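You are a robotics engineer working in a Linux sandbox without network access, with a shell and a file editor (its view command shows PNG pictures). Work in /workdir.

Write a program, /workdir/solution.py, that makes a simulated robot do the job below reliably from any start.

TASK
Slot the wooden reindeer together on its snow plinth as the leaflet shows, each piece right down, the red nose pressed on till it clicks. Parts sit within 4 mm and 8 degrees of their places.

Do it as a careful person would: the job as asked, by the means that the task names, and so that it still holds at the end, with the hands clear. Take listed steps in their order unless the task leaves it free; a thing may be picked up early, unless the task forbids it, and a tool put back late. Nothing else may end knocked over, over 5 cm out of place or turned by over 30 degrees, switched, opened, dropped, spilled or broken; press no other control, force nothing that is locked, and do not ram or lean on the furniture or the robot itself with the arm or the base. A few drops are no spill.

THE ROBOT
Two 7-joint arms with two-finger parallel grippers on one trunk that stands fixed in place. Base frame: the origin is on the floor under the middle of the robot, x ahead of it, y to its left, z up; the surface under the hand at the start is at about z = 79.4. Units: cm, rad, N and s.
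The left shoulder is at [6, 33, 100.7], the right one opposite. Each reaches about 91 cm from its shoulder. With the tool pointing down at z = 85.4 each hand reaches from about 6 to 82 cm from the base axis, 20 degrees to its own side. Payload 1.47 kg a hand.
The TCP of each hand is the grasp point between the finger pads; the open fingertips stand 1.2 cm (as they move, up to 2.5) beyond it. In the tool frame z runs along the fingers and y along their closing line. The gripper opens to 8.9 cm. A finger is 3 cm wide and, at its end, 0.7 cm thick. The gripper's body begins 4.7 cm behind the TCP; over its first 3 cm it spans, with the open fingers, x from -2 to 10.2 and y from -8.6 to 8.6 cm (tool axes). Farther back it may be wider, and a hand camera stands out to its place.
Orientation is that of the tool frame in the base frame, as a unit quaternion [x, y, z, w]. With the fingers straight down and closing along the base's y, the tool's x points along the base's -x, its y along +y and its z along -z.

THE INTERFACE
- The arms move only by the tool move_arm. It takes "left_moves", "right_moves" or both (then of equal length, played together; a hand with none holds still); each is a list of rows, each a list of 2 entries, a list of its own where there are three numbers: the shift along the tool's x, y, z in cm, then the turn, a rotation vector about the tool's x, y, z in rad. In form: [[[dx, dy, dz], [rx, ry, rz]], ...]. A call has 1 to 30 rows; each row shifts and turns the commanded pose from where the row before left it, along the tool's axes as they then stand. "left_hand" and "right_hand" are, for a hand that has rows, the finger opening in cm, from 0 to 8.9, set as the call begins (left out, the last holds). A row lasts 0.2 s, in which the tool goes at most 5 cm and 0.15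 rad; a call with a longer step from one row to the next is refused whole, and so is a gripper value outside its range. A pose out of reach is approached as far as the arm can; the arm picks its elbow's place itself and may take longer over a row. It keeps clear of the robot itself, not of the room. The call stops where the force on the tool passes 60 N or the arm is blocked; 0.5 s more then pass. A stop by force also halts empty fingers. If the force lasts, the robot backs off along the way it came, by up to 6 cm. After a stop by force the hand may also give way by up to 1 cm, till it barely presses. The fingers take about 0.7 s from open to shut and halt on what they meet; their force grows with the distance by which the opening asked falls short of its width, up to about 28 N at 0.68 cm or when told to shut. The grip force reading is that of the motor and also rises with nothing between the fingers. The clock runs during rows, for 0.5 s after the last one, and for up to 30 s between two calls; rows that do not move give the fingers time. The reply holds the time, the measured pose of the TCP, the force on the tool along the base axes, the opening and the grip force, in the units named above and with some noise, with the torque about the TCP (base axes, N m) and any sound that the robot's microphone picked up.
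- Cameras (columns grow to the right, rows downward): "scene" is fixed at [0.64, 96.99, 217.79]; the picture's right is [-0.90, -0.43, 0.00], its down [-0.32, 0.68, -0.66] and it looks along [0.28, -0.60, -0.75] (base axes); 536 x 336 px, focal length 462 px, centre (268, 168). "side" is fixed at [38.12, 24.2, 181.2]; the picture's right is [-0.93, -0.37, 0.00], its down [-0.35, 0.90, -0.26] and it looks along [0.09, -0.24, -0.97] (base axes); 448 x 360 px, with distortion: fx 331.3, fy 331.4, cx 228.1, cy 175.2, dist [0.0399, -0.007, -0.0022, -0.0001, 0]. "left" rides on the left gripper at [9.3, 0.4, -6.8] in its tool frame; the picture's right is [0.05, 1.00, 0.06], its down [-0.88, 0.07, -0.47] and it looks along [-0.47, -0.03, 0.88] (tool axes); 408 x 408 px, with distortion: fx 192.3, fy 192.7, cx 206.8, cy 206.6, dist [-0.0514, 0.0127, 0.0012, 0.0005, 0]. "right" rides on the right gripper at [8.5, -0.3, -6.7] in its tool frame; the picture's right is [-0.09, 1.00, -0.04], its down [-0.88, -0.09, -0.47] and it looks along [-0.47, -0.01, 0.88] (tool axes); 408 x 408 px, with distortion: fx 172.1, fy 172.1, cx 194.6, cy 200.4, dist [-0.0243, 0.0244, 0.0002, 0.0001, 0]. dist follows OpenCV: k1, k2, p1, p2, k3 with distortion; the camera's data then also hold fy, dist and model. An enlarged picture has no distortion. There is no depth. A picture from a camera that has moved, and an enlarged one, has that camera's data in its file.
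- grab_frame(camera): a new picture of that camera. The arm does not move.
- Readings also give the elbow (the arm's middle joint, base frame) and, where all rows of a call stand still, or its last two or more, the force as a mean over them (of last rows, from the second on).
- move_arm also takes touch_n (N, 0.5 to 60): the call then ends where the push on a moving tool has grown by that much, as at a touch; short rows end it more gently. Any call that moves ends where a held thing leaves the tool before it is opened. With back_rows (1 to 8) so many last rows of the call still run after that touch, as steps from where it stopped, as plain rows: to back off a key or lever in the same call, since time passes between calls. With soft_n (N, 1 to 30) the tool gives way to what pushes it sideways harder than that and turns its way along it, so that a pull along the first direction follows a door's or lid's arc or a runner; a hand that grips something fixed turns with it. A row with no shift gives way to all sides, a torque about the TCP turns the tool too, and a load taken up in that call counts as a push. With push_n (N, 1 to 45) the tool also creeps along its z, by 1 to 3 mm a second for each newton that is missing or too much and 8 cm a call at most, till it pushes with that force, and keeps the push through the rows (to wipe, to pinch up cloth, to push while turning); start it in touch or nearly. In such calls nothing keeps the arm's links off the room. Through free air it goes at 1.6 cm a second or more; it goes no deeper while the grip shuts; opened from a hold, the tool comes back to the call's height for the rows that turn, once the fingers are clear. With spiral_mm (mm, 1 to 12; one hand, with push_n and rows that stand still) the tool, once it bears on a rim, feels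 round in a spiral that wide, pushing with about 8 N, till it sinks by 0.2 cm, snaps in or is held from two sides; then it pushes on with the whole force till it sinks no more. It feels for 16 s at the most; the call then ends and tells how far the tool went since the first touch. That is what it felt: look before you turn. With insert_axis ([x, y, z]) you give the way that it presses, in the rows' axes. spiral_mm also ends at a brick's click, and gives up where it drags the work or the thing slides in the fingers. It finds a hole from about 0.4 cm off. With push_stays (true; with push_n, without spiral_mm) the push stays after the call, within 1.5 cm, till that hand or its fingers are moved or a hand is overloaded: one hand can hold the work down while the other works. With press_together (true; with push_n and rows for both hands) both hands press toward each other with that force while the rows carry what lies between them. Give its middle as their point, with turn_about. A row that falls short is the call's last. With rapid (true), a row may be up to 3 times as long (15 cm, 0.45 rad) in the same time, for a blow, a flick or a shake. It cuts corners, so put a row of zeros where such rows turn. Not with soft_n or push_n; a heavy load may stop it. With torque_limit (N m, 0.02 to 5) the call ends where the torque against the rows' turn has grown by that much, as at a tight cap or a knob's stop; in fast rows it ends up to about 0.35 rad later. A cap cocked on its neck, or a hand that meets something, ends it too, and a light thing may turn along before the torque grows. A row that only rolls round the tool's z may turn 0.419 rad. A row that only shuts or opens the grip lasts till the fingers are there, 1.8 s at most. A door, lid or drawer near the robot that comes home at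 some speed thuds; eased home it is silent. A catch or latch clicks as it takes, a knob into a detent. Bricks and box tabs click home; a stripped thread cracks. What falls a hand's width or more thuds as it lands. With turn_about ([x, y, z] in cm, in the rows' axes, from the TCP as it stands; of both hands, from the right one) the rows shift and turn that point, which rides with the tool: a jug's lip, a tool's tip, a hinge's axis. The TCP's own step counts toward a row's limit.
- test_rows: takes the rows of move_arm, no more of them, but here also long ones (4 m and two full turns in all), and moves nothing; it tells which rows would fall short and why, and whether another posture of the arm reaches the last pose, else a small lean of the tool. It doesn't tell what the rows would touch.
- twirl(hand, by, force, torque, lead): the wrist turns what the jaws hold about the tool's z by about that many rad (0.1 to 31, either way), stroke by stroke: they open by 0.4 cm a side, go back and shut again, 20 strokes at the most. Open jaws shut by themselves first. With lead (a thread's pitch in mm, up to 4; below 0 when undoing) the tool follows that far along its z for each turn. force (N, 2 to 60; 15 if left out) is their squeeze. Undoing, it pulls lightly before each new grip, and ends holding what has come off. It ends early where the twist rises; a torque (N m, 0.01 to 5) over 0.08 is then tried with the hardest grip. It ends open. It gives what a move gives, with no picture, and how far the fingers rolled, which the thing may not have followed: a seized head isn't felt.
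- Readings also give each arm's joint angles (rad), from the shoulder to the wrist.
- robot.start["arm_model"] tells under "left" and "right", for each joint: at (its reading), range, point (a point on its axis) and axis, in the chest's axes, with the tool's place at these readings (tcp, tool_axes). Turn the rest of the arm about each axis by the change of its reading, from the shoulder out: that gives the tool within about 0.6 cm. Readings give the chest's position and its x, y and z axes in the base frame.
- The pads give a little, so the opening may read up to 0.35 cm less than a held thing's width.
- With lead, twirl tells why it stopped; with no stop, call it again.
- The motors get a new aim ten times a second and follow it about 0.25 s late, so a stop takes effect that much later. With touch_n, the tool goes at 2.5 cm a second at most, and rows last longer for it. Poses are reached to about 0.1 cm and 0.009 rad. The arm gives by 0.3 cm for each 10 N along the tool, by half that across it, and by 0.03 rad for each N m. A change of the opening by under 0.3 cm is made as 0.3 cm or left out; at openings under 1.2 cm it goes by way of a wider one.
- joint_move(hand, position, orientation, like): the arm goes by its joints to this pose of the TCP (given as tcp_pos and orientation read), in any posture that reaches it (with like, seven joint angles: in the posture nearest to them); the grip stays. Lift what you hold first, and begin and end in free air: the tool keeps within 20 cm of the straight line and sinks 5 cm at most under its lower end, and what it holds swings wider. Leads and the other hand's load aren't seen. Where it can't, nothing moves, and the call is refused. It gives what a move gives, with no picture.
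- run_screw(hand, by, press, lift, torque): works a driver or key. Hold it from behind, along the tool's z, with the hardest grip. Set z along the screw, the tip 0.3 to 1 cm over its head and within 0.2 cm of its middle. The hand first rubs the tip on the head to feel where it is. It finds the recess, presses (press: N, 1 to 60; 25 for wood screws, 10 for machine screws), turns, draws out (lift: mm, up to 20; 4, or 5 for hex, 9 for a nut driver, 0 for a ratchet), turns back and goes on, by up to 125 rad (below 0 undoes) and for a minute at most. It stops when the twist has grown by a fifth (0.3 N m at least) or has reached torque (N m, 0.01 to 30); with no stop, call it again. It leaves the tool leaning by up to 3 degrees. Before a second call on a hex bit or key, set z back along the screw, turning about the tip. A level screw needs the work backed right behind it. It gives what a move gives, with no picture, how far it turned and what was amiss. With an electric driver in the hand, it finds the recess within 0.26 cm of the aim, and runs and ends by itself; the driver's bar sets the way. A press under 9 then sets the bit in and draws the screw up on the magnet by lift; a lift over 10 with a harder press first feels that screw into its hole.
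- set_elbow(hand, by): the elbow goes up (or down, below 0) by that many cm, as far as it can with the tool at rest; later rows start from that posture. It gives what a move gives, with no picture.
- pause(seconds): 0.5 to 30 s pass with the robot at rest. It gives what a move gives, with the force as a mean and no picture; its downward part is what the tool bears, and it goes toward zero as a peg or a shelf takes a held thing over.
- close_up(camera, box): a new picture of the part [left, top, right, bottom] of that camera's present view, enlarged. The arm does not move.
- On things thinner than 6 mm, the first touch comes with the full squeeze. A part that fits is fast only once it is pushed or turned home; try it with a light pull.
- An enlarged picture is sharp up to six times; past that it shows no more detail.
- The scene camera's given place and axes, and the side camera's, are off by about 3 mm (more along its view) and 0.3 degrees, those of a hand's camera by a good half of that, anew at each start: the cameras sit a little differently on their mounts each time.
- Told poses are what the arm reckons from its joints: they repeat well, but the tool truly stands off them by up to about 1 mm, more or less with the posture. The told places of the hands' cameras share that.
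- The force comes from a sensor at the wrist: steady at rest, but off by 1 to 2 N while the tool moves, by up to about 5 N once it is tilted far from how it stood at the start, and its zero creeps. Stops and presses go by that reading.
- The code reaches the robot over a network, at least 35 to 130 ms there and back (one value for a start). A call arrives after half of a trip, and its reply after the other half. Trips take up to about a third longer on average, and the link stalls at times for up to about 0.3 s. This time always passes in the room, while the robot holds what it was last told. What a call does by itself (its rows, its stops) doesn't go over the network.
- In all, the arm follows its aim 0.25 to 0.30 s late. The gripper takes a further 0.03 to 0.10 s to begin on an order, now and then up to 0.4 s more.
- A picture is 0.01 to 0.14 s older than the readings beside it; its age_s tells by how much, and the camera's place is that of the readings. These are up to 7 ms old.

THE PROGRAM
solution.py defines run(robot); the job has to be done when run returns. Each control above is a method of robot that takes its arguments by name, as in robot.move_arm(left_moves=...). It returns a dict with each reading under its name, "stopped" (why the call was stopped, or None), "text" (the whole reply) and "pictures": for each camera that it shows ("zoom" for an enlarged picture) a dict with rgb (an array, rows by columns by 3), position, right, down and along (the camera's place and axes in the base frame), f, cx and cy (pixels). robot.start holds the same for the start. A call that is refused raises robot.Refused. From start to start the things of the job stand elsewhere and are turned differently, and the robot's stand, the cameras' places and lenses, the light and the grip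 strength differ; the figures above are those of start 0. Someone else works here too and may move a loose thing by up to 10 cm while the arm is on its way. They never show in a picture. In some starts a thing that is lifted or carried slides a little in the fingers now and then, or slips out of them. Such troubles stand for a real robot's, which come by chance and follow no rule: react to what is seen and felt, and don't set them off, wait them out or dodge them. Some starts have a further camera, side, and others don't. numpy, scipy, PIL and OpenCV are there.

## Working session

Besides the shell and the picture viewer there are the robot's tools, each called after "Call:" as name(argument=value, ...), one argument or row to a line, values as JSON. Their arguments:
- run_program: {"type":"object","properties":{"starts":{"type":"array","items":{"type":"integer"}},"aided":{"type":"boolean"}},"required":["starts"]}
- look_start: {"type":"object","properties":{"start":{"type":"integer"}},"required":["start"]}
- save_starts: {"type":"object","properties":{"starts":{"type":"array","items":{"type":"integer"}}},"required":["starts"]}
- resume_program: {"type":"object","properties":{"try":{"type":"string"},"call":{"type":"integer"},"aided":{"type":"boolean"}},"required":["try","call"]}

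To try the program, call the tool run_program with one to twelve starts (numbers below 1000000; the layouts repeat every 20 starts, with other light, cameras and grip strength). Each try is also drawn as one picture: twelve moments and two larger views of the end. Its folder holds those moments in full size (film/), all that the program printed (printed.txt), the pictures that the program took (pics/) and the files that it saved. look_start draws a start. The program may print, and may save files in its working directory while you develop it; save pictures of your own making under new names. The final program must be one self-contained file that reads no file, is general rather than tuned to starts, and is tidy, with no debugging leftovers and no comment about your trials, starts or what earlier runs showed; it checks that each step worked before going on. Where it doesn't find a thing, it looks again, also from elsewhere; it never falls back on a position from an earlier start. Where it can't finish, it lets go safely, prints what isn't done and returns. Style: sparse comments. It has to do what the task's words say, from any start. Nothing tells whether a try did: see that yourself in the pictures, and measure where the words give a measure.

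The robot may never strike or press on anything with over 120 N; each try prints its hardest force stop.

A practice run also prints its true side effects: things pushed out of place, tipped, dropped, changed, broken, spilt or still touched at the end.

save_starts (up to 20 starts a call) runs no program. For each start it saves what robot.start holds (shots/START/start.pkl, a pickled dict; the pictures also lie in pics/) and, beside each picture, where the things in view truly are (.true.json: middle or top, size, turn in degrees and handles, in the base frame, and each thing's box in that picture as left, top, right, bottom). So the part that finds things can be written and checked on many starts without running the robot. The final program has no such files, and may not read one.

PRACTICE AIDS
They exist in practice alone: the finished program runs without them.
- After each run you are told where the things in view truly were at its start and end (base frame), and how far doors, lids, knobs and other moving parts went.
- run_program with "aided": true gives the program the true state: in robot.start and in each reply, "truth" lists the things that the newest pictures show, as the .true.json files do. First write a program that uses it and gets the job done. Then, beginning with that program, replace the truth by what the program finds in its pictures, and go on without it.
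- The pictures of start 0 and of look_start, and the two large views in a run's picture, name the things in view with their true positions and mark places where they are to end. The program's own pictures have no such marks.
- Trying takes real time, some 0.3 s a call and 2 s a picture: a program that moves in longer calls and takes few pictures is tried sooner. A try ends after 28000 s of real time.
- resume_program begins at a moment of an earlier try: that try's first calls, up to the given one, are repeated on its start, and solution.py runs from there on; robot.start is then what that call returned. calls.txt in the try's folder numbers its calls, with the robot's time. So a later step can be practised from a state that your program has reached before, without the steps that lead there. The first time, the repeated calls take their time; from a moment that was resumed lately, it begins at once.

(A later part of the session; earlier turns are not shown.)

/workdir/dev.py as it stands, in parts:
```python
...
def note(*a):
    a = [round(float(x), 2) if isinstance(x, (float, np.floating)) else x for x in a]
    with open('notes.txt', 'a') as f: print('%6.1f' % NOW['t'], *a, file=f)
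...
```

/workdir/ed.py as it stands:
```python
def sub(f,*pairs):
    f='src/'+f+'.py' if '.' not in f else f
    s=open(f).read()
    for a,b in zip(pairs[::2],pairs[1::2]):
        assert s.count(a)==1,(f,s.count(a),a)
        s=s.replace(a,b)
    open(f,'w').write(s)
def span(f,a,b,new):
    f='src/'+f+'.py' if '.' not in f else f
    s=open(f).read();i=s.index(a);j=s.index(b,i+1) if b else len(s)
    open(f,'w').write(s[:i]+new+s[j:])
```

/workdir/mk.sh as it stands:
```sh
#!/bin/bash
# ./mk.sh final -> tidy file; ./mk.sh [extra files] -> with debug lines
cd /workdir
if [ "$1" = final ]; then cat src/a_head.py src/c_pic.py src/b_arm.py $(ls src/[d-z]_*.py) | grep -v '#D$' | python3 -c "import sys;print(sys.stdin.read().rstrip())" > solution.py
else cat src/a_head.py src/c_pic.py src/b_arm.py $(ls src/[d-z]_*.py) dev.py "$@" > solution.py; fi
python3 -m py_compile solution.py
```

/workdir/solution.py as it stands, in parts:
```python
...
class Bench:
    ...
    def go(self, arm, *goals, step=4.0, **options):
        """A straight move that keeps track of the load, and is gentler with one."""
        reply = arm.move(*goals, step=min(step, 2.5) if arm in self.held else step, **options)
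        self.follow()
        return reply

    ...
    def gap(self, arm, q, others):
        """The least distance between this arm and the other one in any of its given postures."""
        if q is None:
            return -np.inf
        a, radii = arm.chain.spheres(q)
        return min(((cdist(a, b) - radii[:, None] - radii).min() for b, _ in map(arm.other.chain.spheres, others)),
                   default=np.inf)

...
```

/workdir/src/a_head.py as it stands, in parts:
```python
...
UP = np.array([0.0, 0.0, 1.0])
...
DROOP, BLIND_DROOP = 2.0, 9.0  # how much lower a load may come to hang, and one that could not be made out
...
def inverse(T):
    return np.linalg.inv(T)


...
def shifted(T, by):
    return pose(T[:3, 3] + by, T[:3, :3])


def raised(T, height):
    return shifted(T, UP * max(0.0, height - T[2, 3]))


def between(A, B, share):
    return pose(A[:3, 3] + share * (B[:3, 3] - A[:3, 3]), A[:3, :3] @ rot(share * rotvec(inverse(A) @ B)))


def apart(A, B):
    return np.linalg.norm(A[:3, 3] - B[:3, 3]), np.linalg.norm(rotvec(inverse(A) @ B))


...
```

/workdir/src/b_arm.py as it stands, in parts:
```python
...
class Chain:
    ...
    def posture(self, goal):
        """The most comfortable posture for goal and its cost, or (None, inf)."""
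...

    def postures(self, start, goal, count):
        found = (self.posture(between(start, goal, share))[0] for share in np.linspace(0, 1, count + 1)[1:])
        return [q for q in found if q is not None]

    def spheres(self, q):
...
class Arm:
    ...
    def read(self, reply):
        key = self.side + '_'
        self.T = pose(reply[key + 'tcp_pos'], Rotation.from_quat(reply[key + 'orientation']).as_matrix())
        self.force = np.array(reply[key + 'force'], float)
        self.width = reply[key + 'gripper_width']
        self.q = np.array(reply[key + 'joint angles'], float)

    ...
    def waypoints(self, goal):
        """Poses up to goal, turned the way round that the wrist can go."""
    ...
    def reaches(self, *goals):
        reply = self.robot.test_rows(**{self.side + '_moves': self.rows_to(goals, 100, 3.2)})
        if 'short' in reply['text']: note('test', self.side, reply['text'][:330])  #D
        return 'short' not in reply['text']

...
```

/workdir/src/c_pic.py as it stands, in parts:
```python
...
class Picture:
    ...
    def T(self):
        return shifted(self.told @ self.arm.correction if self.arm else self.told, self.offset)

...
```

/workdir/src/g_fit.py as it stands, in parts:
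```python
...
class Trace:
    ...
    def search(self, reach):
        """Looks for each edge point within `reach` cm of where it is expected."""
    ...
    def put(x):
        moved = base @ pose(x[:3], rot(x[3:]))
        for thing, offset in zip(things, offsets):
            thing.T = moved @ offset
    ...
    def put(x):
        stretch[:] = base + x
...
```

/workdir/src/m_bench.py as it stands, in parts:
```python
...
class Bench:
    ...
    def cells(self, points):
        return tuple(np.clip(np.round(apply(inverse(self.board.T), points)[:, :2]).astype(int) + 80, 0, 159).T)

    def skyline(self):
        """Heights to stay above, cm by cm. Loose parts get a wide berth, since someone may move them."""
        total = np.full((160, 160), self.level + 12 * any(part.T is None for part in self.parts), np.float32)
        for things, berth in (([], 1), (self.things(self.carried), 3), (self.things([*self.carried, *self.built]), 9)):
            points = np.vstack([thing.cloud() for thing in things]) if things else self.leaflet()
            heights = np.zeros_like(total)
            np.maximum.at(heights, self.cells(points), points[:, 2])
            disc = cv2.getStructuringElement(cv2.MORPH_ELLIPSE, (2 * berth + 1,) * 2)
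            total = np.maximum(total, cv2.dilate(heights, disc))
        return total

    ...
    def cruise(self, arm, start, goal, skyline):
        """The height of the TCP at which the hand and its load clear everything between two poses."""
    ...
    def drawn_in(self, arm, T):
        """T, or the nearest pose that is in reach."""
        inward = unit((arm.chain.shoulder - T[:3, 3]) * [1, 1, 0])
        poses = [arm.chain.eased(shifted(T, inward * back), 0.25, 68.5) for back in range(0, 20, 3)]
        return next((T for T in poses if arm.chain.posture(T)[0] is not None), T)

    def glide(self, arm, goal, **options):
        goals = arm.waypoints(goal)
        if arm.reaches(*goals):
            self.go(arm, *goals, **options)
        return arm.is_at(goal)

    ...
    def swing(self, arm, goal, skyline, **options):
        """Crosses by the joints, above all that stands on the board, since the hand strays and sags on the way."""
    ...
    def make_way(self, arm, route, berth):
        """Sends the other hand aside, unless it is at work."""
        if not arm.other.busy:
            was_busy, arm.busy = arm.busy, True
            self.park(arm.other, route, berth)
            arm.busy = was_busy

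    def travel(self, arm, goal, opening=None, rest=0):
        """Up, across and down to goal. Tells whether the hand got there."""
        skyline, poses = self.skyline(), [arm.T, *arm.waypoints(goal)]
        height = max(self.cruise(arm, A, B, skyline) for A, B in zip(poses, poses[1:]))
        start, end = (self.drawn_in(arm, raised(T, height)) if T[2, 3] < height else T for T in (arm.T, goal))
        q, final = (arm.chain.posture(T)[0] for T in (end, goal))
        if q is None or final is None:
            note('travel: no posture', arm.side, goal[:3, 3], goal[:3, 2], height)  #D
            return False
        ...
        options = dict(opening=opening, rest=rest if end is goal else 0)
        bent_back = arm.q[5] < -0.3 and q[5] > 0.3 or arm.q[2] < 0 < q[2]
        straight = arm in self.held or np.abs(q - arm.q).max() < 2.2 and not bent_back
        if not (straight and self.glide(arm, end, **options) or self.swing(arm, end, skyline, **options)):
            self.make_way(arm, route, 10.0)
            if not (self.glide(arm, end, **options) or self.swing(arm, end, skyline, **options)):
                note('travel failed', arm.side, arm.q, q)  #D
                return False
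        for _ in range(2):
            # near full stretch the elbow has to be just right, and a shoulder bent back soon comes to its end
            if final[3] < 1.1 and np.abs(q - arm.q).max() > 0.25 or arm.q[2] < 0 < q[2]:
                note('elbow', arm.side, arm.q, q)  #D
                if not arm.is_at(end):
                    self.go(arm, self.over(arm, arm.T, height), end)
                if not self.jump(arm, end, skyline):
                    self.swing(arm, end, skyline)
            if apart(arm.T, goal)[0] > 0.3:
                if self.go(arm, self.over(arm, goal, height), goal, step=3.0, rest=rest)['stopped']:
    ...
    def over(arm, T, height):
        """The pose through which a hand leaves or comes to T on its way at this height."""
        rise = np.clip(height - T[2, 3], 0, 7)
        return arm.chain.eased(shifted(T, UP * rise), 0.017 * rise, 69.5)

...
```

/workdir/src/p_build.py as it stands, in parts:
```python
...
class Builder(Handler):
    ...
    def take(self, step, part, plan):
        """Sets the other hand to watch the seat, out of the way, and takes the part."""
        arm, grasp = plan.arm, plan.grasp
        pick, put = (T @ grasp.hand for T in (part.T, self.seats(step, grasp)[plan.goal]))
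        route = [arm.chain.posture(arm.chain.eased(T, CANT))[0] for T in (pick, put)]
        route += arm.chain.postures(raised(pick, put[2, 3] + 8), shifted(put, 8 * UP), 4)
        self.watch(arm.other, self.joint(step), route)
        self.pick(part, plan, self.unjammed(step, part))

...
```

Call:
run_program(
  starts=[320,321,322,323,324,325,326,327,328,329],
)

```text
start 320: the program ran to its end; ended at 588 s after 420 calls; force stops 0; side effects: none; picture: runs/066_start320/film.png
truly, at the start (base frame, cm): pair of legs middle [70.1, 26.9, 86.0], turned 29.0 degrees; pair of legs middle [68.8, 15.9, 86.0], turned 82.0 degrees; reindeer rib middle [58.4, 29.7, 83.1], turned -115.0 degrees; reindeer rib middle [58.9, 17.3, 83.1], turned 82.0 degrees; red saddle middle [49.9, 24.9, 83.4], turned 82.0 degrees; white tail middle [44.3, -18.8, 83.0], turned 92.0 degrees; pair of ears middle [40.6, -33.3, 82.0], turned 82.0 degrees; pair of antlers middle [51.4, -28.4, 85.0], turned 81.0 degrees; reindeer body middle [62.2, -30.3, 86.0], turned -98.0 degrees; red nose middle [43.0, -12.9, 81.1], turned -136.0 degrees; reindeer board middle [55.4, -3.5, 80.5], turned -98.0 degrees; snow plinth middle [60.3, -3.1, 81.1], turned -98.0 degrees
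truly, at the end (base frame, cm): pair of legs middle [61.0, 2.3, 86.6], turned -8.0 degrees; pair of legs middle [59.5, -8.5, 86.6], turned -8.0 degrees; reindeer rib middle [60.7, -0.5, 91.7], turned 172.0 degrees; reindeer rib middle [59.9, -5.9, 91.7], turned 172.0 degrees; red saddle middle [60.3, -3.2, 92.0], turned -8.0 degrees; white tail middle [61.3, 4.4, 93.7], turned 172.0 degrees; pair of ears middle [59.3, -10.5, 99.3], turned -8.0 degrees; pair of antlers middle [59.0, -12.9, 102.1], turned -8.0 degrees; reindeer body middle [59.9, -6.2, 94.2], turned -98.0 degrees; red nose middle [58.4, -17.2, 99.6], turned -136.0 degrees; brass candle cup middle [61.3, -52.3, 81.8], turned -105.0 degrees
The reindeer is built.

start 321: the program ran to its end; ended at 685 s after 432 calls; force stops 0; side effects: none; picture: runs/066_start321/film.png
truly, at the start (base frame, cm): pair of legs middle [68.8, 27.4, 78.1], turned 6.0 degrees; pair of legs middle [65.3, 14.4, 78.1], turned 20.0 degrees; reindeer rib middle [57.5, 29.1, 75.3], turned 68.0 degrees; reindeer rib middle [56.3, 16.7, 75.3], turned 76.0 degrees; red saddle middle [48.8, 24.6, 75.6], turned 76.0 degrees; white tail middle [37.8, -14.8, 75.2], turned 76.0 degrees; pair of ears middle [36.3, -27.3, 74.3], turned 82.0 degrees; pair of antlers middle [46.8, -24.3, 77.1], turned 77.0 degrees; reindeer body middle [54.7, -27.5, 78.1], turned -104.0 degrees; red nose middle [41.3, -4.1, 73.5], turned -19.0 degrees; reindeer board middle [51.1, -2.1, 72.9], turned -104.0 degrees; snow plinth middle [55.6, -2.2, 73.5], turned -104.0 degrees; reindeer leaflet middle [82.1, -14.4, 84.7], turned -121.0 degrees
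truly, at the end (base frame, cm): pair of legs middle [56.8, 2.6, 78.7], turned -14.0 degrees; pair of legs middle [54.3, -7.2, 78.7], turned -14.0 degrees; reindeer rib middle [56.2, 0.2, 83.5], turned -14.0 degrees; reindeer rib middle [55.0, -4.7, 83.5], turned 167.0 degrees; red saddle middle [55.6, -2.3, 83.8], turned 166.0 degrees; white tail middle [57.3, 4.5, 85.4], turned -14.0 degrees; pair of ears middle [53.9, -9.0, 90.7], turned 165.0 degrees; pair of antlers middle [53.3, -11.1, 93.3], turned 165.0 degrees; reindeer body middle [54.9, -5.1, 85.9], turned -104.0 degrees; red nose middle [52.3, -15.0, 91.0], turned -19.0 degrees; brass candle cup middle [55.6, -53.5, 74.2], turned -157.0 degrees; brass candle cup middle [59.3, -61.8, 74.2], turned -91.0 degrees; beeswax candle middle [66.5, -59.6, 77.1], turned -157.0 degrees; brass candle cup middle [48.9, -70.4, 74.2], turned -131.0 degrees
The reindeer is built.

start 322: the program ran to its end; ended at 721 s after 458 calls; force stops 0; side effects: none; picture: runs/066_start322/film.png
truly, at the start (base frame, cm): pair of legs middle [72.4, 18.8, 74.2], turned 69.0 degrees; pair of legs middle [68.0, 9.9, 74.2], turned 154.0 degrees; reindeer rib middle [62.4, 22.6, 71.5], turned 75.0 degrees; reindeer rib middle [59.7, 12.1, 71.5], turned 75.0 degrees; red saddle middle [54.1, 19.0, 71.8], turned 80.0 degrees; white tail middle [42.2, -17.1, 71.4], turned 75.0 degrees; pair of ears middle [36.3, -29.3, 70.5], turned 75.0 degrees; pair of antlers middle [50.4, -26.0, 73.2], turned 77.0 degrees; reindeer body middle [57.8, -29.0, 74.2], turned -105.0 degrees; red nose middle [40.9, -7.3, 69.7], turned -27.0 degrees; snow plinth middle [58.8, -5.5, 69.7], turned -105.0 degrees; reindeer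 board middle [54.6, -5.3, 69.1], turned -105.0 degrees; brass candle cup middle [57.5, -53.4, 70.3], turned -126.0 degrees; brass candle cup middle [64.3, -55.7, 70.3], turned -95.0 degrees; reindeer leaflet middle [82.5, -3.1, 80.5], turned -104.0 degrees; beeswax candle middle [69.7, -58.7, 72.9], turned -56.0 degrees
truly, at the end (base frame, cm): pair of legs middle [60.0, -1.0, 74.7], turned -15.0 degrees; pair of legs middle [57.7, -10.1, 74.7], turned 165.0 degrees; reindeer rib middle [59.4, -3.3, 79.4], turned 166.0 degrees; reindeer rib middle [58.3, -7.8, 79.4], turned -14.0 degrees; red saddle middle [58.8, -5.6, 79.7], turned 166.0 degrees; white tail middle [60.5, 0.8, 81.2], turned -15.0 degrees; pair of ears middle [57.2, -11.8, 86.4], turned -15.0 degrees; pair of antlers middle [56.7, -13.8, 88.9], turned 165.0 degrees; reindeer body middle [58.2, -8.1, 81.7], turned -104.0 degrees; red nose middle [55.8, -17.4, 86.7], turned -27.0 degrees; brass candle cup middle [57.5, -53.4, 70.3], turned -126.0 degrees; brass candle cup middle [53.4, -62.9, 70.3], turned -75.0 degrees; brass candle cup middle [64.3, -55.7, 70.3], turned -95.0 degrees
Trying again: the rib slipped out of the fingers.
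The reindeer is built.

start 323: the program ran to its end; ended at 1156 s after 651 calls; force stops 0; side effects: none; picture: runs/066_start323/film.png
truly, at the start (base frame, cm): pair of legs middle [64.3, 23.5, 78.8], turned 93.0 degrees; pair of legs middle [64.6, 15.8, 78.8], turned 157.0 degrees; reindeer rib middle [55.6, 26.7, 76.1], turned 95.0 degrees; reindeer rib middle [54.2, 17.4, 76.1], turned 89.0 degrees; red saddle middle [47.9, 21.8, 76.4], turned 83.0 degrees; white tail middle [42.0, -17.5, 76.0], turned 83.0 degrees; pair of ears middle [41.9, -29.8, 75.1], turned 77.0 degrees; pair of antlers middle [49.9, -26.1, 77.9], turned 83.0 degrees; reindeer body middle [59.7, -27.7, 78.8], turned -97.0 degrees; red nose middle [36.8, -12.6, 73.5], turned 140.0 degrees; reindeer board middle [53.2, -3.7, 73.7], turned -97.0 degrees; snow plinth middle [57.6, -3.3, 74.3], turned -97.0 degrees; reindeer leaflet middle [83.2, -9.9, 85.3], turned -103.0 degrees
truly, at the end (base frame, cm): pair of legs middle [58.2, 1.5, 79.4], turned 173.0 degrees; pair of legs middle [57.0, -8.2, 79.4], turned 173.0 degrees; reindeer rib middle [57.3, -5.8, 84.1], turned -7.0 degrees; reindeer rib middle [57.9, -0.9, 84.1], turned -7.0 degrees; red saddle middle [57.6, -3.4, 84.4], turned -7.0 degrees; white tail middle [58.4, 3.4, 85.9], turned 173.0 degrees; pair of ears middle [56.8, -10.0, 91.1], turned -7.0 degrees; pair of antlers middle [56.5, -12.2, 93.7], turned 173.0 degrees; reindeer body middle [57.3, -6.1, 86.5], turned -97.0 degrees; red nose middle [56.1, -16.0, 91.4], turned 49.0 degrees; brass candle cup middle [61.1, -59.2, 75.1], turned -83.0 degrees
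Trying again: the rib slipped out of the fingers.
Trying again: the rib slipped out of the fingers.
Trying again: the rib slipped out of the fingers.
The reindeer is built.

start 324: the program ran to its end; ended at 937 s after 614 calls; force stops 0; side effects: none; picture: runs/066_start324/film.png
truly, at the start (base frame, cm): pair of legs middle [56.8, 28.6, 83.3], turned 136.0 degrees; pair of legs middle [55.8, 18.9, 83.3], turned 129.0 degrees; reindeer rib middle [45.7, 30.4, 80.5], turned 97.0 degrees; reindeer rib middle [44.9, 20.2, 80.5], turned 68.0 degrees; red saddle middle [38.4, 26.0, 80.8], turned 85.0 degrees; white tail middle [34.2, -13.3, 80.4], turned 85.0 degrees; pair of ears middle [33.1, -26.4, 79.4], turned 85.0 degrees; pair of antlers middle [42.5, -21.6, 82.3], turned 85.0 degrees; reindeer body middle [50.1, -23.6, 83.3], turned -93.0 degrees; red nose middle [37.7, -13.4, 78.6], turned -32.0 degrees; snow plinth middle [49.1, 1.5, 78.6], turned -95.0 degrees; reindeer board middle [44.8, 0.9, 78.0], turned -95.0 degrees; reindeer leaflet middle [76.7, -7.3, 89.7], turned -105.0 degrees
truly, at the end (base frame, cm): pair of legs middle [49.5, 6.3, 83.9], turned 175.0 degrees; pair of legs middle [48.7, -3.5, 83.9], turned 175.0 degrees; reindeer rib middle [49.3, 3.8, 88.8], turned 175.0 degrees; reindeer rib middle [48.9, -1.1, 88.8], turned -5.0 degrees; red saddle middle [49.1, 1.4, 89.1], turned -4.0 degrees; white tail middle [49.6, 8.1, 90.7], turned -4.0 degrees; pair of ears middle [48.6, -5.3, 96.1], turned -5.0 degrees; pair of antlers middle [48.4, -7.4, 98.8], turned -5.0 degrees; reindeer body middle [48.9, -1.4, 91.2], turned -95.0 degrees; red nose middle [48.1, -11.3, 96.4], turned 130.0 degrees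; brass candle cup middle [57.5, -47.7, 79.4], turned -61.0 degrees; brass candle cup middle [57.1, -54.6, 79.4], turned -51.0 degrees; brass candle cup middle [66.2, -50.6, 79.4], turned -55.0 degrees; brass candle cup middle [61.3, -59.5, 79.4], turned -77.0 degrees; beeswax candle middle [66.6, -56.9, 82.0], turned -83.0 degrees
Trying again: the nose slipped out of the fingers.
Trying again: the antlers slipped out of the fingers.
The reindeer is built.

start 325: the program ran to its end; ended at 666 s after 432 calls; force stops 0; side effects: none; picture: runs/066_start325/film.png
truly, at the start (base frame, cm): pair of legs middle [54.5, 25.0, 88.5], turned -98.0 degrees; pair of legs middle [52.8, 12.6, 88.5], turned 132.0 degrees; reindeer rib middle [43.8, 26.8, 85.5], turned 81.0 degrees; reindeer rib middle [41.7, 15.9, 85.5], turned 81.0 degrees; red saddle middle [35.6, 22.0, 85.8], turned 81.0 degrees; white tail middle [28.7, -17.8, 85.4], turned 81.0 degrees; pair of ears middle [26.7, -31.1, 84.4], turned 81.0 degrees; pair of antlers middle [38.6, -25.3, 87.4], turned 98.0 degrees; reindeer body middle [46.5, -28.6, 88.4], turned -99.0 degrees; red nose middle [25.3, -12.8, 83.5], turned -179.0 degrees; snow plinth middle [44.9, -3.7, 83.5], turned -99.0 degrees; reindeer board middle [40.4, -4.0, 82.8], turned -99.0 degrees; reindeer leaflet middle [69.4, -4.4, 95.3], turned -90.0 degrees
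truly, at the end (base frame, cm): pair of legs middle [45.6, 1.2, 89.1], turned -9.0 degrees; pair of legs middle [44.1, -8.6, 89.1], turned 172.0 degrees; reindeer rib middle [45.2, -1.3, 94.3], turned -8.0 degrees; reindeer rib middle [44.5, -6.2, 94.3], turned 172.0 degrees; red saddle middle [44.8, -3.7, 94.6], turned 172.0 degrees; white tail middle [45.9, 3.1, 96.2], turned -8.0 degrees; pair of ears middle [43.8, -10.5, 101.9], turned 172.0 degrees; pair of antlers middle [43.5, -12.7, 104.8], turned 171.0 degrees; reindeer body middle [44.4, -6.5, 96.8], turned -99.0 degrees; red nose middle [42.9, -16.6, 102.3], turned -180.0 degrees; brass candle cup middle [50.4, -60.4, 84.2], turned -140.0 degrees; brass candle cup middle [56.7, -59.8, 84.2], turned -128.0 degrees; snow plinth middle [44.9, -3.7, 83.5], turned -99.0 degrees; beeswax candle middle [64.1, -58.5, 86.9], turned -99.0 degrees; reindeer board middle [40.4, -4.0, 82.8], turned -99.0 degrees
The reindeer is built.

start 326: the program ran to its end; ended at 645 s after 425 calls; force stops 0; side effects: none; picture: runs/066_start326/film.png
truly, at the start (base frame, cm): pair of legs middle [71.6, 18.0, 71.6], turned -17.0 degrees; pair of legs middle [66.9, 10.4, 71.6], turned 175.0 degrees; reindeer rib middle [65.3, 23.7, 68.8], turned 55.0 degrees; reindeer rib middle [59.0, 14.8, 68.8], turned 55.0 degrees; red saddle middle [55.1, 24.2, 69.1], turned 55.0 degrees; white tail middle [30.3, -7.0, 68.7], turned 62.0 degrees; pair of ears middle [26.7, -17.1, 67.7], turned 66.0 degrees; pair of antlers middle [35.2, -17.6, 70.6], turned 55.0 degrees; reindeer body middle [44.4, -24.0, 71.5], turned -124.0 degrees; red nose middle [31.2, -1.4, 66.9], turned 3.0 degrees; reindeer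 leaflet middle [65.4, -20.4, 77.6], turned -124.0 degrees; snow plinth middle [52.0, -1.5, 66.9], turned -125.0 degrees; reindeer board middle [48.1, 0.1, 66.3], turned -125.0 degrees; beeswax candle middle [44.0, -50.5, 70.2], turned -172.0 degrees
truly, at the end (base frame, cm): pair of legs middle [54.8, 2.3, 72.1], turned -35.0 degrees; pair of legs middle [49.4, -5.4, 72.1], turned 145.0 degrees; reindeer rib middle [53.5, 0.4, 76.9], turned -35.0 degrees; reindeer rib middle [50.7, -3.5, 76.9], turned -35.0 degrees; red saddle middle [52.1, -1.6, 77.2], turned -35.0 degrees; white tail middle [55.9, 3.8, 78.8], turned 145.0 degrees; pair of ears middle [48.4, -6.9, 84.0], turned 145.0 degrees; pair of antlers middle [47.2, -8.6, 86.7], turned 145.0 degrees; reindeer body middle [50.6, -3.8, 79.3], turned -125.0 degrees; red nose middle [45.0, -11.6, 84.3], turned 3.0 degrees; beeswax candle middle [44.0, -50.5, 70.2], turned -172.0 degrees; brass candle cup middle [37.1, -49.7, 67.7], turned -179.0 degrees; brass candle cup middle [38.2, -56.2, 67.7], turned -128.0 degrees; beeswax candle middle [44.4, -60.2, 70.2], turned -95.0 degrees; beeswax candle middle [49.6, -59.1, 70.2], turned -141.0 degrees; brass candle cup middle [22.9, -57.4, 67.7], turned -105.0 degrees
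The reindeer is built.

start 327: the program ran to its end; ended at 823 s after 429 calls; force stops 0; side effects: deer saddle on the floor; picture: runs/066_start327/film.png
truly, at the start (base frame, cm): pair of legs middle [62.1, 24.4, 74.0], turned -154.0 degrees; pair of legs middle [60.5, 14.5, 74.0], turned 1.0 degrees; reindeer rib middle [53.7, 27.4, 71.2], turned 80.0 degrees; reindeer rib middle [51.6, 16.1, 71.2], turned 80.0 degrees; red saddle middle [41.9, 24.3, 71.4], turned 65.0 degrees; white tail middle [37.2, -13.6, 71.1], turned 100.0 degrees; pair of ears middle [30.9, -29.6, 70.1], turned 92.0 degrees; pair of antlers middle [43.1, -25.0, 73.0], turned 80.0 degrees; reindeer body middle [50.5, -26.4, 74.0], turned -102.0 degrees; red nose middle [34.9, -10.7, 69.2], turned -165.0 degrees; snow plinth middle [52.1, -2.4, 69.2], turned -100.0 degrees; reindeer leaflet middle [78.0, -3.4, 80.2], turned -101.0 degrees; reindeer board middle [47.7, -2.5, 68.6], turned -100.0 degrees
truly, at the end (base frame, cm): pair of legs middle [53.0, 2.5, 74.6], turned 169.0 degrees; pair of legs middle [51.2, -7.3, 74.6], turned -11.0 degrees; reindeer rib middle [52.6, 0.0, 79.5], turned 169.0 degrees; reindeer rib middle [51.7, -4.9, 79.5], turned 170.0 degrees; red saddle middle [35.7, 23.7, 0.0], turned -91.0 degrees; white tail middle [37.2, -13.6, 71.1], turned 100.0 degrees; pair of ears middle [30.9, -29.6, 70.1], turned 92.0 degrees; pair of antlers middle [43.1, -25.0, 73.0], turned 80.0 degrees; reindeer body middle [51.6, -5.2, 82.0], turned -101.0 degrees; red nose middle [49.7, -15.1, 87.2], turned 165.0 degrees; brass candle cup middle [49.2, -55.0, 69.8], turned -87.0 degrees; brass candle cup middle [54.9, -61.2, 69.8], turned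 -122.0 degrees; brass candle cup middle [60.4, -57.2, 69.8], turned -127.0 degrees
Trying again: the body slipped out of the fingers.
Trying again: the saddle slipped out of the fingers.
Not done: saddle, tail, ears, antlers (the saddle could not be found).

start 328: the program ran to its end; ended at 1338 s after 606 calls; force stops 0; side effects: deer rib on the floor; picture: runs/066_start328/film.png
truly, at the start (base frame, cm): pair of legs middle [67.0, 29.2, 90.4], turned -158.0 degrees; pair of legs middle [66.4, 15.2, 90.4], turned -36.0 degrees; reindeer rib middle [54.3, 27.9, 87.4], turned 95.0 degrees; reindeer rib middle [56.8, 15.2, 87.4], turned 90.0 degrees; red saddle middle [47.2, 21.4, 87.7], turned 90.0 degrees; white tail middle [45.9, -21.1, 87.3], turned 90.0 degrees; pair of ears middle [43.9, -37.0, 86.2], turned 90.0 degrees; pair of antlers middle [55.4, -29.3, 89.3], turned 90.0 degrees; reindeer body middle [66.0, -29.8, 90.4], turned -90.0 degrees; red nose middle [43.0, -7.0, 85.3], turned 129.0 degrees; reindeer board middle [56.1, -5.0, 84.7], turned -90.0 degrees; snow plinth middle [60.7, -4.0, 85.3], turned -90.0 degrees
truly, at the end (base frame, cm): pair of legs middle [60.3, 0.5, 91.1], turned -178.0 degrees; pair of legs middle [60.7, -10.1, 91.0], turned 2.0 degrees; reindeer rib middle [60.6, -7.5, 96.4], turned 2.0 degrees; reindeer rib middle [76.0, 104.9, 0.7], turned -30.0 degrees; red saddle middle [47.2, 21.4, 87.7], turned 90.0 degrees; white tail middle [45.9, -21.1, 87.3], turned 90.0 degrees; pair of ears middle [43.9, -37.0, 86.2], turned 90.0 degrees; pair of antlers middle [55.4, -29.3, 89.3], turned 90.0 degrees; reindeer body middle [60.6, -7.8, 99.0], turned -88.0 degrees; red nose middle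 [61.0, -18.5, 104.6], turned 130.0 degrees
Trying again: the legs slipped out of the fingers.
Trying again: the legs could not be gripped.
Trying again: the rib had been moved.
Trying again: the rib slipped out of the fingers.
Not done: hind rib, saddle, tail, ears, antlers (the rib could not be found).

start 329: the program ran to its end; ended at 913 s after 545 calls; force stops 0; side effects: none; picture: runs/066_start329/film.png
truly, at the start (base frame, cm): pair of legs middle [61.2, 32.5, 85.7], turned 105.0 degrees; pair of legs middle [65.3, 23.5, 85.7], turned -15.0 degrees; reindeer rib middle [51.3, 30.8, 82.7], turned 95.0 degrees; reindeer rib middle [56.4, 19.3, 82.7], turned 104.0 degrees; red saddle middle [46.7, 22.7, 83.0], turned 103.0 degrees; white tail middle [54.6, -20.4, 82.6], turned 104.0 degrees; pair of ears middle [59.4, -33.3, 81.6], turned 110.0 degrees; pair of antlers middle [66.4, -26.3, 84.6], turned 102.0 degrees; reindeer body middle [77.3, -24.0, 85.7], turned -76.0 degrees; red nose middle [53.3, -14.5, 80.7], turned -75.0 degrees; reindeer board middle [60.9, -1.4, 80.0], turned -76.0 degrees; snow plinth middle [65.3, 0.7, 80.7], turned -76.0 degrees
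truly, at the end (base frame, cm): pair of legs middle [66.6, -4.5, 86.3], turned -167.0 degrees; pair of legs middle [64.1, 6.2, 86.3], turned 13.0 degrees; reindeer rib middle [64.7, 3.5, 91.6], turned 13.0 degrees; reindeer rib middle [66.0, -1.9, 91.6], turned -167.0 degrees; red saddle middle [65.3, 0.8, 91.9], turned -167.0 degrees; white tail middle [63.6, 8.3, 93.6], turned 13.0 degrees; pair of ears middle [67.0, -6.5, 99.3], turned -167.0 degrees; pair of antlers middle [67.6, -8.9, 102.1], turned -167.0 degrees; reindeer body middle [66.0, -2.2, 94.1], turned -77.0 degrees; red nose middle [68.6, -13.1, 99.6], turned 43.0 degrees
Trying again: the legs could not be seen in place.
The reindeer is built.
```

```bash
cd /workdir && cmp solution.py final_v4.py; ls runs/066_start327 | head; ls runs/066_start327/pics | wc -l; sed -n '1,4p' runs/066_start327/calls.txt | cut -c1-250; grep -n -i -E "left the tool|thud" runs/066_start32[78]/calls.txt | cut -c1-260
```

```text
calls.txt
film
film.png
pics
printed.txt
solution.py
246
1 2.4 s joint_move
2 6.4 s joint_move
3 6.5 s test_rows
4 9.3 s move_arm
```

View /workdir/runs/066_start327/film.png

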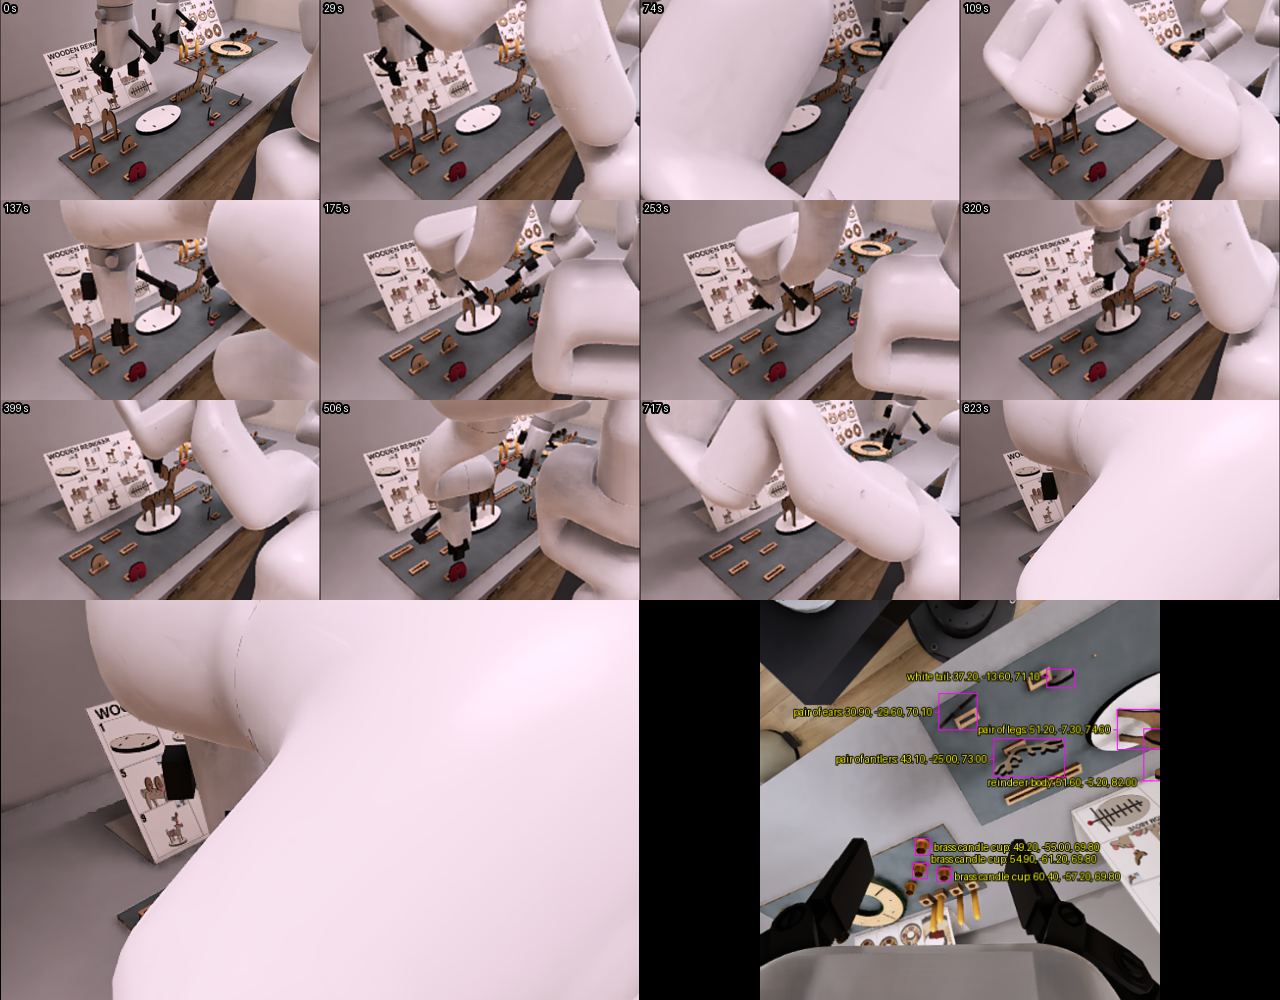

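```bash
cd /workdir && cat > t28.py <<'E'
import glob,re,collections,sys
import numpy as np
R=[]
for f in sorted(sum((glob.glob('runs/%s/notes.txt'%g) for g in sys.argv[1:]),[])):
    L=open(f).read().split('\n');drop=False
    for i,l in enumerate(L):
        if 'DROP' in l: drop=True
        m=re.search(r'LOST (\w+) slipped.*?\[(.*?)\]',l)
        if m:
            p=np.array([float(x) for x in m[2].split()]);d=None
            for l2 in L[i+1:]:
                n=re.search(r'FOUND %s [\d.]+ \[(.*?)\]'%m[1],l2)
                if n:
                    tr=re.search(r"'true', array\(\[(.*?)\]",l2)
                    if tr and np.linalg.norm([float(x) for x in tr[1].split(',')])>2: continue
                    d=np.array([float(x) for x in n[1].split()])-p;break
                if 'SEATED' in l2 and m[1] in l2 and float(l2.split()[0])-float(l.split()[0])<30 and 'TROUBLE' not in L[i+1]: d=np.zeros(3);break
                if 'could not be found' in l2: break
            R.append((m[1],p,d,drop,f[5:17]));drop=False
for kind in 'rib saddle tail ears antlers nose legs body'.split():
    print(kind,' '.join('%s(%.0f,%.0f)%.0f:%s'%('' if dr else '*',p[0],p[1],p[2],'GONE' if d is None else '%.0f'%np.hypot(*d[:2])) for k,p,d,dr,f in sorted(R,key=lambda r:r[1][2]) if k==kind))
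E
python3 t28.py '0[4-6]*'
```

```text
rib (-15,-13)3:0 *(-5,-13)10:1 *(-9,-13)11:3 (3,-18)12:0 (-29,-6)12:16 (-30,-6)14:1 (-30,-2)14:5 (-18,-6)14:1 *(-9,-1)18:11 (-13,-2)19:5 (-30,-6)19:GONE (-29,-4)19:4 (-28,-4)19:GONE (3,0)20:14 *(-29,-5)20:3 *(-12,-1)20:15 (-2,0)21:19 (-3,0)21:14 *(-13,-2)23:5 *(-11,-6)24:5 *(-18,-5)24:9 *(-15,-2)24:8 (-13,-6)25:GONE (-17,-7)25:4 (-16,-6)26:7 (-2,-9)26:8 (-13,-6)26:11 (-25,-5)26:4 (-14,-7)27:8 *(-20,-4)27:28 (-1,-1)27:11
saddle *(-24,-13)5:0 (0,0)15:0 (-24,-13)17:0 (0,0)18:0 *(-25,-13)20:GONE (-7,-3)20:15 *(-17,-10)20:3 (-13,-7)20:1 (-12,-6)21:12 *(-19,-13)22:16 *(-3,-12)22:19 *(-20,2)24:3
tail (17,-14)5:0 *(18,-13)16:3 (3,-5)20:GONE (6,-8)21:9 (2,-5)22:13 *(10,-10)22:4
ears (30,-15)11:4 *(1,-12)14:GONE (7,0)23:6 (7,0)26:5
antlers *(27,-5)16:3 (23,-7)19:0 *(20,-3)30:7
nose (6,-17)3:0 *(-4,-12)3:GONE (12,-17)12:0 (10,-16)13:4 (13,0)19:GONE (10,-7)23:GONE *(13,-11)23:8 (12,-11)23:7 (12,-15)24:0
legs (11,12)2:0 *(-33,14)2:1 (5,-0)10:13 (5,-0)10:GONE (-15,-0)11:2 (-5,-12)11:8 (-1,-13)12:0 (-20,6)13:8 (-20,6)13:7 (-0,1)14:16 (5,0)15:0 (-12,1)15:13 (-12,1)15:13 (-23,4)15:17 *(-22,4)15:GONE *(-33,14)16:0 *(-5,0)16:5 (-18,6)16:5 (-6,0)16:1 (-18,6)16:0 (-7,3)16:12 (-5,-6)16:17 (5,-0)17:9 (6,4)18:8 (-1,-5)19:2 *(-18,5)20:7 (-23,4)21:14 (-5,-13)22:9 *(-7,3)22:10 (-12,-2)23:GONE
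body (23,5)8:0 (23,7)13:0 (23,5)15:0 *(23,7)16:0 (3,-0)17:0 (24,5)18:0 (3,0)18:0 (-3,-11)19:0 (-4,-12)19:0 (26,4)19:5 (3,-0)20:0 *(-3,-11)20:3 (0,-6)20:6 (7,1)20:8 (15,3)20:6 (3,-0)21:GONE (3,-0)21:11 (3,-0)21:7 (5,1)21:7 (16,3)21:7 (-4,-12)21:9 *(24,5)21:0 (-2,-8)22:5 (21,4)22:8
```

```bash
cd /workdir && cp -r src src_bak11 && python3 - <<'E'
from ed import *
span('m_bench','    def travel(self, arm, goal','        for _ in range(2):\n            # near full','''    def low_way(self, arm, goal):
        """Poses that rise toward goal only where they must, since a load that falls far may roll off the table."""
        skyline, ends = self.skyline(DROOP), [arm.T, *arm.waypoints(goal)]
        poses = [between(A, B, share / 4) for A, B in zip(ends, ends[1:]) for share in range(4)] + [goal]
        needs = [self.cruise(arm, A, B, skyline) - 1 for A, B in zip(poses, poses[1:])]
        heights = np.maximum(np.minimum(np.maximum.accumulate(needs), goal[2, 3]), arm.T[2, 3])
        return [shifted(T, UP * (height - T[2, 3])) for T, height in zip(poses, heights)] + [goal]

    def cross(self, arm, goal, skyline, route, **options):
        """Crosses at height, in a straight line where the arm's posture allows it."""
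        q = arm.chain.posture(goal)[0]
        bent_back = arm.q[5] < -0.3 and q[5] > 0.3 or arm.q[2] < 0 < q[2]
        straight = arm in self.held or np.abs(q - arm.q).max() < 2.2 and not bent_back
        if straight and self.glide(arm, goal, **options) or self.swing(arm, goal, skyline, **options):
            return True
        self.make_way(arm, route, 10.0)
        return self.glide(arm, goal, **options) or self.swing(arm, goal, skyline, **options)

    def travel(self, arm, goal, opening=None, rest=0):
        """Up, across and down to goal. Tells whether the hand got there."""
        skyline, poses = self.skyline(), [arm.T, *arm.waypoints(goal)]
        height = max(self.cruise(arm, A, B, skyline) for A, B in zip(poses, poses[1:]))
        start, end = (self.drawn_in(arm, raised(T, height)) if T[2, 3] < height else T for T in (arm.T, goal))
        q, final = (arm.chain.posture(T)[0] for T in (end, goal))
        if q is None or final is None:
            note('travel: no posture', arm.side, goal[:3, 3], goal[:3, 2], height)  #D
            return False
        low = self.low_way(arm, end) if arm in self.held else []
        route = [arm.q, *arm.chain.postures(stages(start, end) + low[3::3]), final]
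        gaps = [self.gap(arm, angles, [arm.other.q]) for angles in route]
        if min(gaps) < min(1.0, gaps[0] - 1) or gaps[-1] < 0:
            note('crowded', arm.side)  #D
            self.make_way(arm, route, 3.0)
        arm.watching = False
        options = dict(opening=opening, rest=rest if end is goal else 0)
        if low: note('carry', self.held[arm][0].kind, np.array([(T @ inverse(arm.T) @ [*self.held[arm][0].middle, 1])[2] - self.level for T in low + [goal]]).round().astype(int))  #D
        if low and arm.reaches(*low):
            across = not self.go(arm, *low, **options)['stopped']
        else:
            if low: note('HIGH WAY')  #D
            if apart(start, arm.T)[0] > 0.3:
                self.go(arm, self.over(arm, arm.T, height), start)
            across = self.cross(arm, end, skyline, route, **options)
        if not across:
            note('travel failed', arm.side, arm.q, q)  #D
            return False
''')
sub('b_arm','''    def postures(self, start, goal, count):
        found = (self.posture(between(start, goal, share))[0] for share in np.linspace(0, 1, count + 1)[1:])
        return [q for q in found if q is not None]
''','''    def postures(self, poses):
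        return [q for q, _ in map(self.posture, poses) if q is not None]
''')
sub('a_head','''def apart(A, B):''','''def stages(A, B):
    return [between(A, B, share) for share in (0.25, 0.5, 0.75, 1.0)]


def apart(A, B):''')
sub('m_bench','''        poses = [between(A, B, share / 4) for A, B in zip(ends, ends[1:]) for share in range(4)] + [goal]
''','''        poses = sum(map(stages, ends, ends[1:]), [arm.T])
''','''    def skyline(self):''','''    def skyline(self, less=0.0):''',
'''        for things, berth in (([], 1), (self.things(self.carried), 3), (self.things([*self.carried, *self.built]), 9)):
''','''        standing, loose = self.things(self.carried), self.things([*self.carried, *self.built])
        for things, berth, lower in (([], 1, 0), (standing, 3, 0), (loose, 9, less)):
''','''self.cells(points), points[:, 2])
            disc''','''self.cells(points), points[:, 2] - lower)
            disc''',
'''Loose parts get a wide berth, since someone may move them."""''','''Loose parts, which someone may move, get a wide berth, `less` lower."""''')
sub('p_build','arm.chain.postures(raised(pick, put[2, 3] + 8), shifted(put, 8 * UP), 4)','arm.chain.postures(stages(raised(pick, put[2, 3] + 8), shifted(put, 8 * UP)))')
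E
grep -n "postures(" src/*.py; ./mk.sh
```

```text
src/b_arm.py:71:    def postures(self, poses):
src/m_bench.py:223:        route = [arm.q, *arm.chain.postures(stages(start, end) + low[3::3]), final]
src/p_build.py:248:        route += arm.chain.postures(stages(raised(pick, put[2, 3] + 8), shifted(put, 8 * UP)))
```

Call:
run_program(
  starts=[327,328,329],
  aided=true,
)

```text
start 327: the program ran to its end; ended at 659 s after 417 calls; force stops 0; side effects: none; picture: runs/067_start327/film.png
truly, at the start (base frame, cm): pair of legs middle [62.1, 24.4, 74.0], turned -154.0 degrees; pair of legs middle [60.5, 14.5, 74.0], turned 1.0 degrees; reindeer rib middle [53.7, 27.4, 71.2], turned 80.0 degrees; reindeer rib middle [51.6, 16.1, 71.2], turned 80.0 degrees; red saddle middle [41.9, 24.3, 71.4], turned 65.0 degrees; white tail middle [37.2, -13.6, 71.1], turned 100.0 degrees; pair of ears middle [30.9, -29.6, 70.1], turned 92.0 degrees; pair of antlers middle [43.1, -25.0, 73.0], turned 80.0 degrees; reindeer body middle [50.5, -26.4, 74.0], turned -102.0 degrees; red nose middle [34.9, -10.7, 69.2], turned -165.0 degrees; snow plinth middle [52.1, -2.4, 69.2], turned -100.0 degrees; reindeer leaflet middle [78.0, -3.4, 80.2], turned -101.0 degrees; reindeer board middle [47.7, -2.5, 68.6], turned -100.0 degrees
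truly, at the end (base frame, cm): pair of legs middle [53.0, 2.5, 74.6], turned 170.0 degrees; pair of legs middle [51.2, -7.3, 74.6], turned -11.0 degrees; reindeer rib middle [52.5, 0.0, 79.5], turned 169.0 degrees; reindeer rib middle [51.6, -4.8, 79.5], turned 169.0 degrees; red saddle middle [52.1, -2.4, 79.8], turned -10.0 degrees; white tail middle [53.3, 4.3, 81.4], turned 169.0 degrees; pair of ears middle [50.8, -9.1, 86.9], turned 169.0 degrees; pair of antlers middle [50.5, -11.2, 89.6], turned 169.0 degrees; reindeer body middle [51.6, -5.2, 82.0], turned -101.0 degrees; red nose middle [49.7, -15.1, 87.2], turned 165.0 degrees; brass candle cup middle [49.2, -55.0, 69.8], turned -87.0 degrees; brass candle cup middle [54.9, -61.2, 69.8], turned -122.0 degrees; brass candle cup middle [60.4, -57.2, 69.8], turned -127.0 degrees; reindeer board middle [47.7, -2.5, 68.6], turned -100.0 degrees
The reindeer is built.

start 328: the program ran to its end; ended at 686 s after 426 calls; force stops 0; side effects: none; picture: runs/067_start328/film.png
truly, at the start (base frame, cm): pair of legs middle [67.0, 29.2, 90.4], turned -158.0 degrees; pair of legs middle [66.4, 15.2, 90.4], turned -36.0 degrees; reindeer rib middle [54.3, 27.9, 87.4], turned 95.0 degrees; reindeer rib middle [56.8, 15.2, 87.4], turned 90.0 degrees; red saddle middle [47.2, 21.4, 87.7], turned 90.0 degrees; white tail middle [45.9, -21.1, 87.3], turned 90.0 degrees; pair of ears middle [43.9, -37.0, 86.2], turned 90.0 degrees; pair of antlers middle [55.4, -29.3, 89.3], turned 90.0 degrees; reindeer body middle [66.0, -29.8, 90.4], turned -90.0 degrees; red nose middle [43.0, -7.0, 85.3], turned 129.0 degrees; reindeer board middle [56.1, -5.0, 84.7], turned -90.0 degrees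; snow plinth middle [60.7, -4.0, 85.3], turned -90.0 degrees
truly, at the end (base frame, cm): pair of legs middle [60.9, 0.6, 91.0], turned 173.0 degrees; pair of legs middle [59.5, -9.8, 91.0], turned -8.0 degrees; reindeer rib middle [60.5, -2.0, 96.4], turned 173.0 degrees; reindeer rib middle [59.9, -7.2, 96.4], turned 172.0 degrees; red saddle middle [60.2, -4.6, 96.7], turned -7.0 degrees; white tail middle [61.1, 2.6, 98.4], turned 173.0 degrees; pair of ears middle [59.3, -11.7, 104.2], turned -7.0 degrees; pair of antlers middle [59.0, -14.0, 107.1], turned -7.0 degrees; reindeer body middle [59.8, -7.6, 99.0], turned -97.0 degrees; red nose middle [58.4, -18.2, 104.6], turned 122.0 degrees
The reindeer is built.

start 329: the program ran to its end; ended at 708 s after 436 calls; force stops 0; side effects: none; picture: runs/067_start329/film.png
truly, at the start (base frame, cm): pair of legs middle [61.2, 32.5, 85.7], turned 105.0 degrees; pair of legs middle [65.3, 23.5, 85.7], turned -15.0 degrees; reindeer rib middle [51.3, 30.8, 82.7], turned 95.0 degrees; reindeer rib middle [56.4, 19.3, 82.7], turned 104.0 degrees; red saddle middle [46.7, 22.7, 83.0], turned 103.0 degrees; white tail middle [54.6, -20.4, 82.6], turned 104.0 degrees; pair of ears middle [59.4, -33.3, 81.6], turned 110.0 degrees; pair of antlers middle [66.4, -26.3, 84.6], turned 102.0 degrees; reindeer body middle [77.3, -24.0, 85.7], turned -76.0 degrees; red nose middle [53.3, -14.5, 80.7], turned -75.0 degrees; reindeer board middle [60.9, -1.4, 80.0], turned -76.0 degrees; snow plinth middle [65.3, 0.7, 80.7], turned -76.0 degrees
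truly, at the end (base frame, cm): pair of legs middle [64.0, 6.1, 86.3], turned -166.0 degrees; pair of legs middle [66.6, -4.6, 86.3], turned 14.0 degrees; reindeer rib middle [64.7, 3.4, 91.6], turned 14.0 degrees; reindeer rib middle [66.0, -2.0, 91.6], turned -166.0 degrees; red saddle middle [65.3, 0.7, 91.9], turned -166.0 degrees; white tail middle [63.5, 8.1, 93.6], turned 13.0 degrees; pair of ears middle [67.1, -6.6, 99.3], turned -166.0 degrees; pair of antlers middle [67.7, -9.0, 102.1], turned -166.0 degrees; reindeer body middle [66.0, -2.3, 94.1], turned -76.0 degrees; red nose middle [68.7, -13.2, 99.6], turned 28.0 degrees
The reindeer is built.
```

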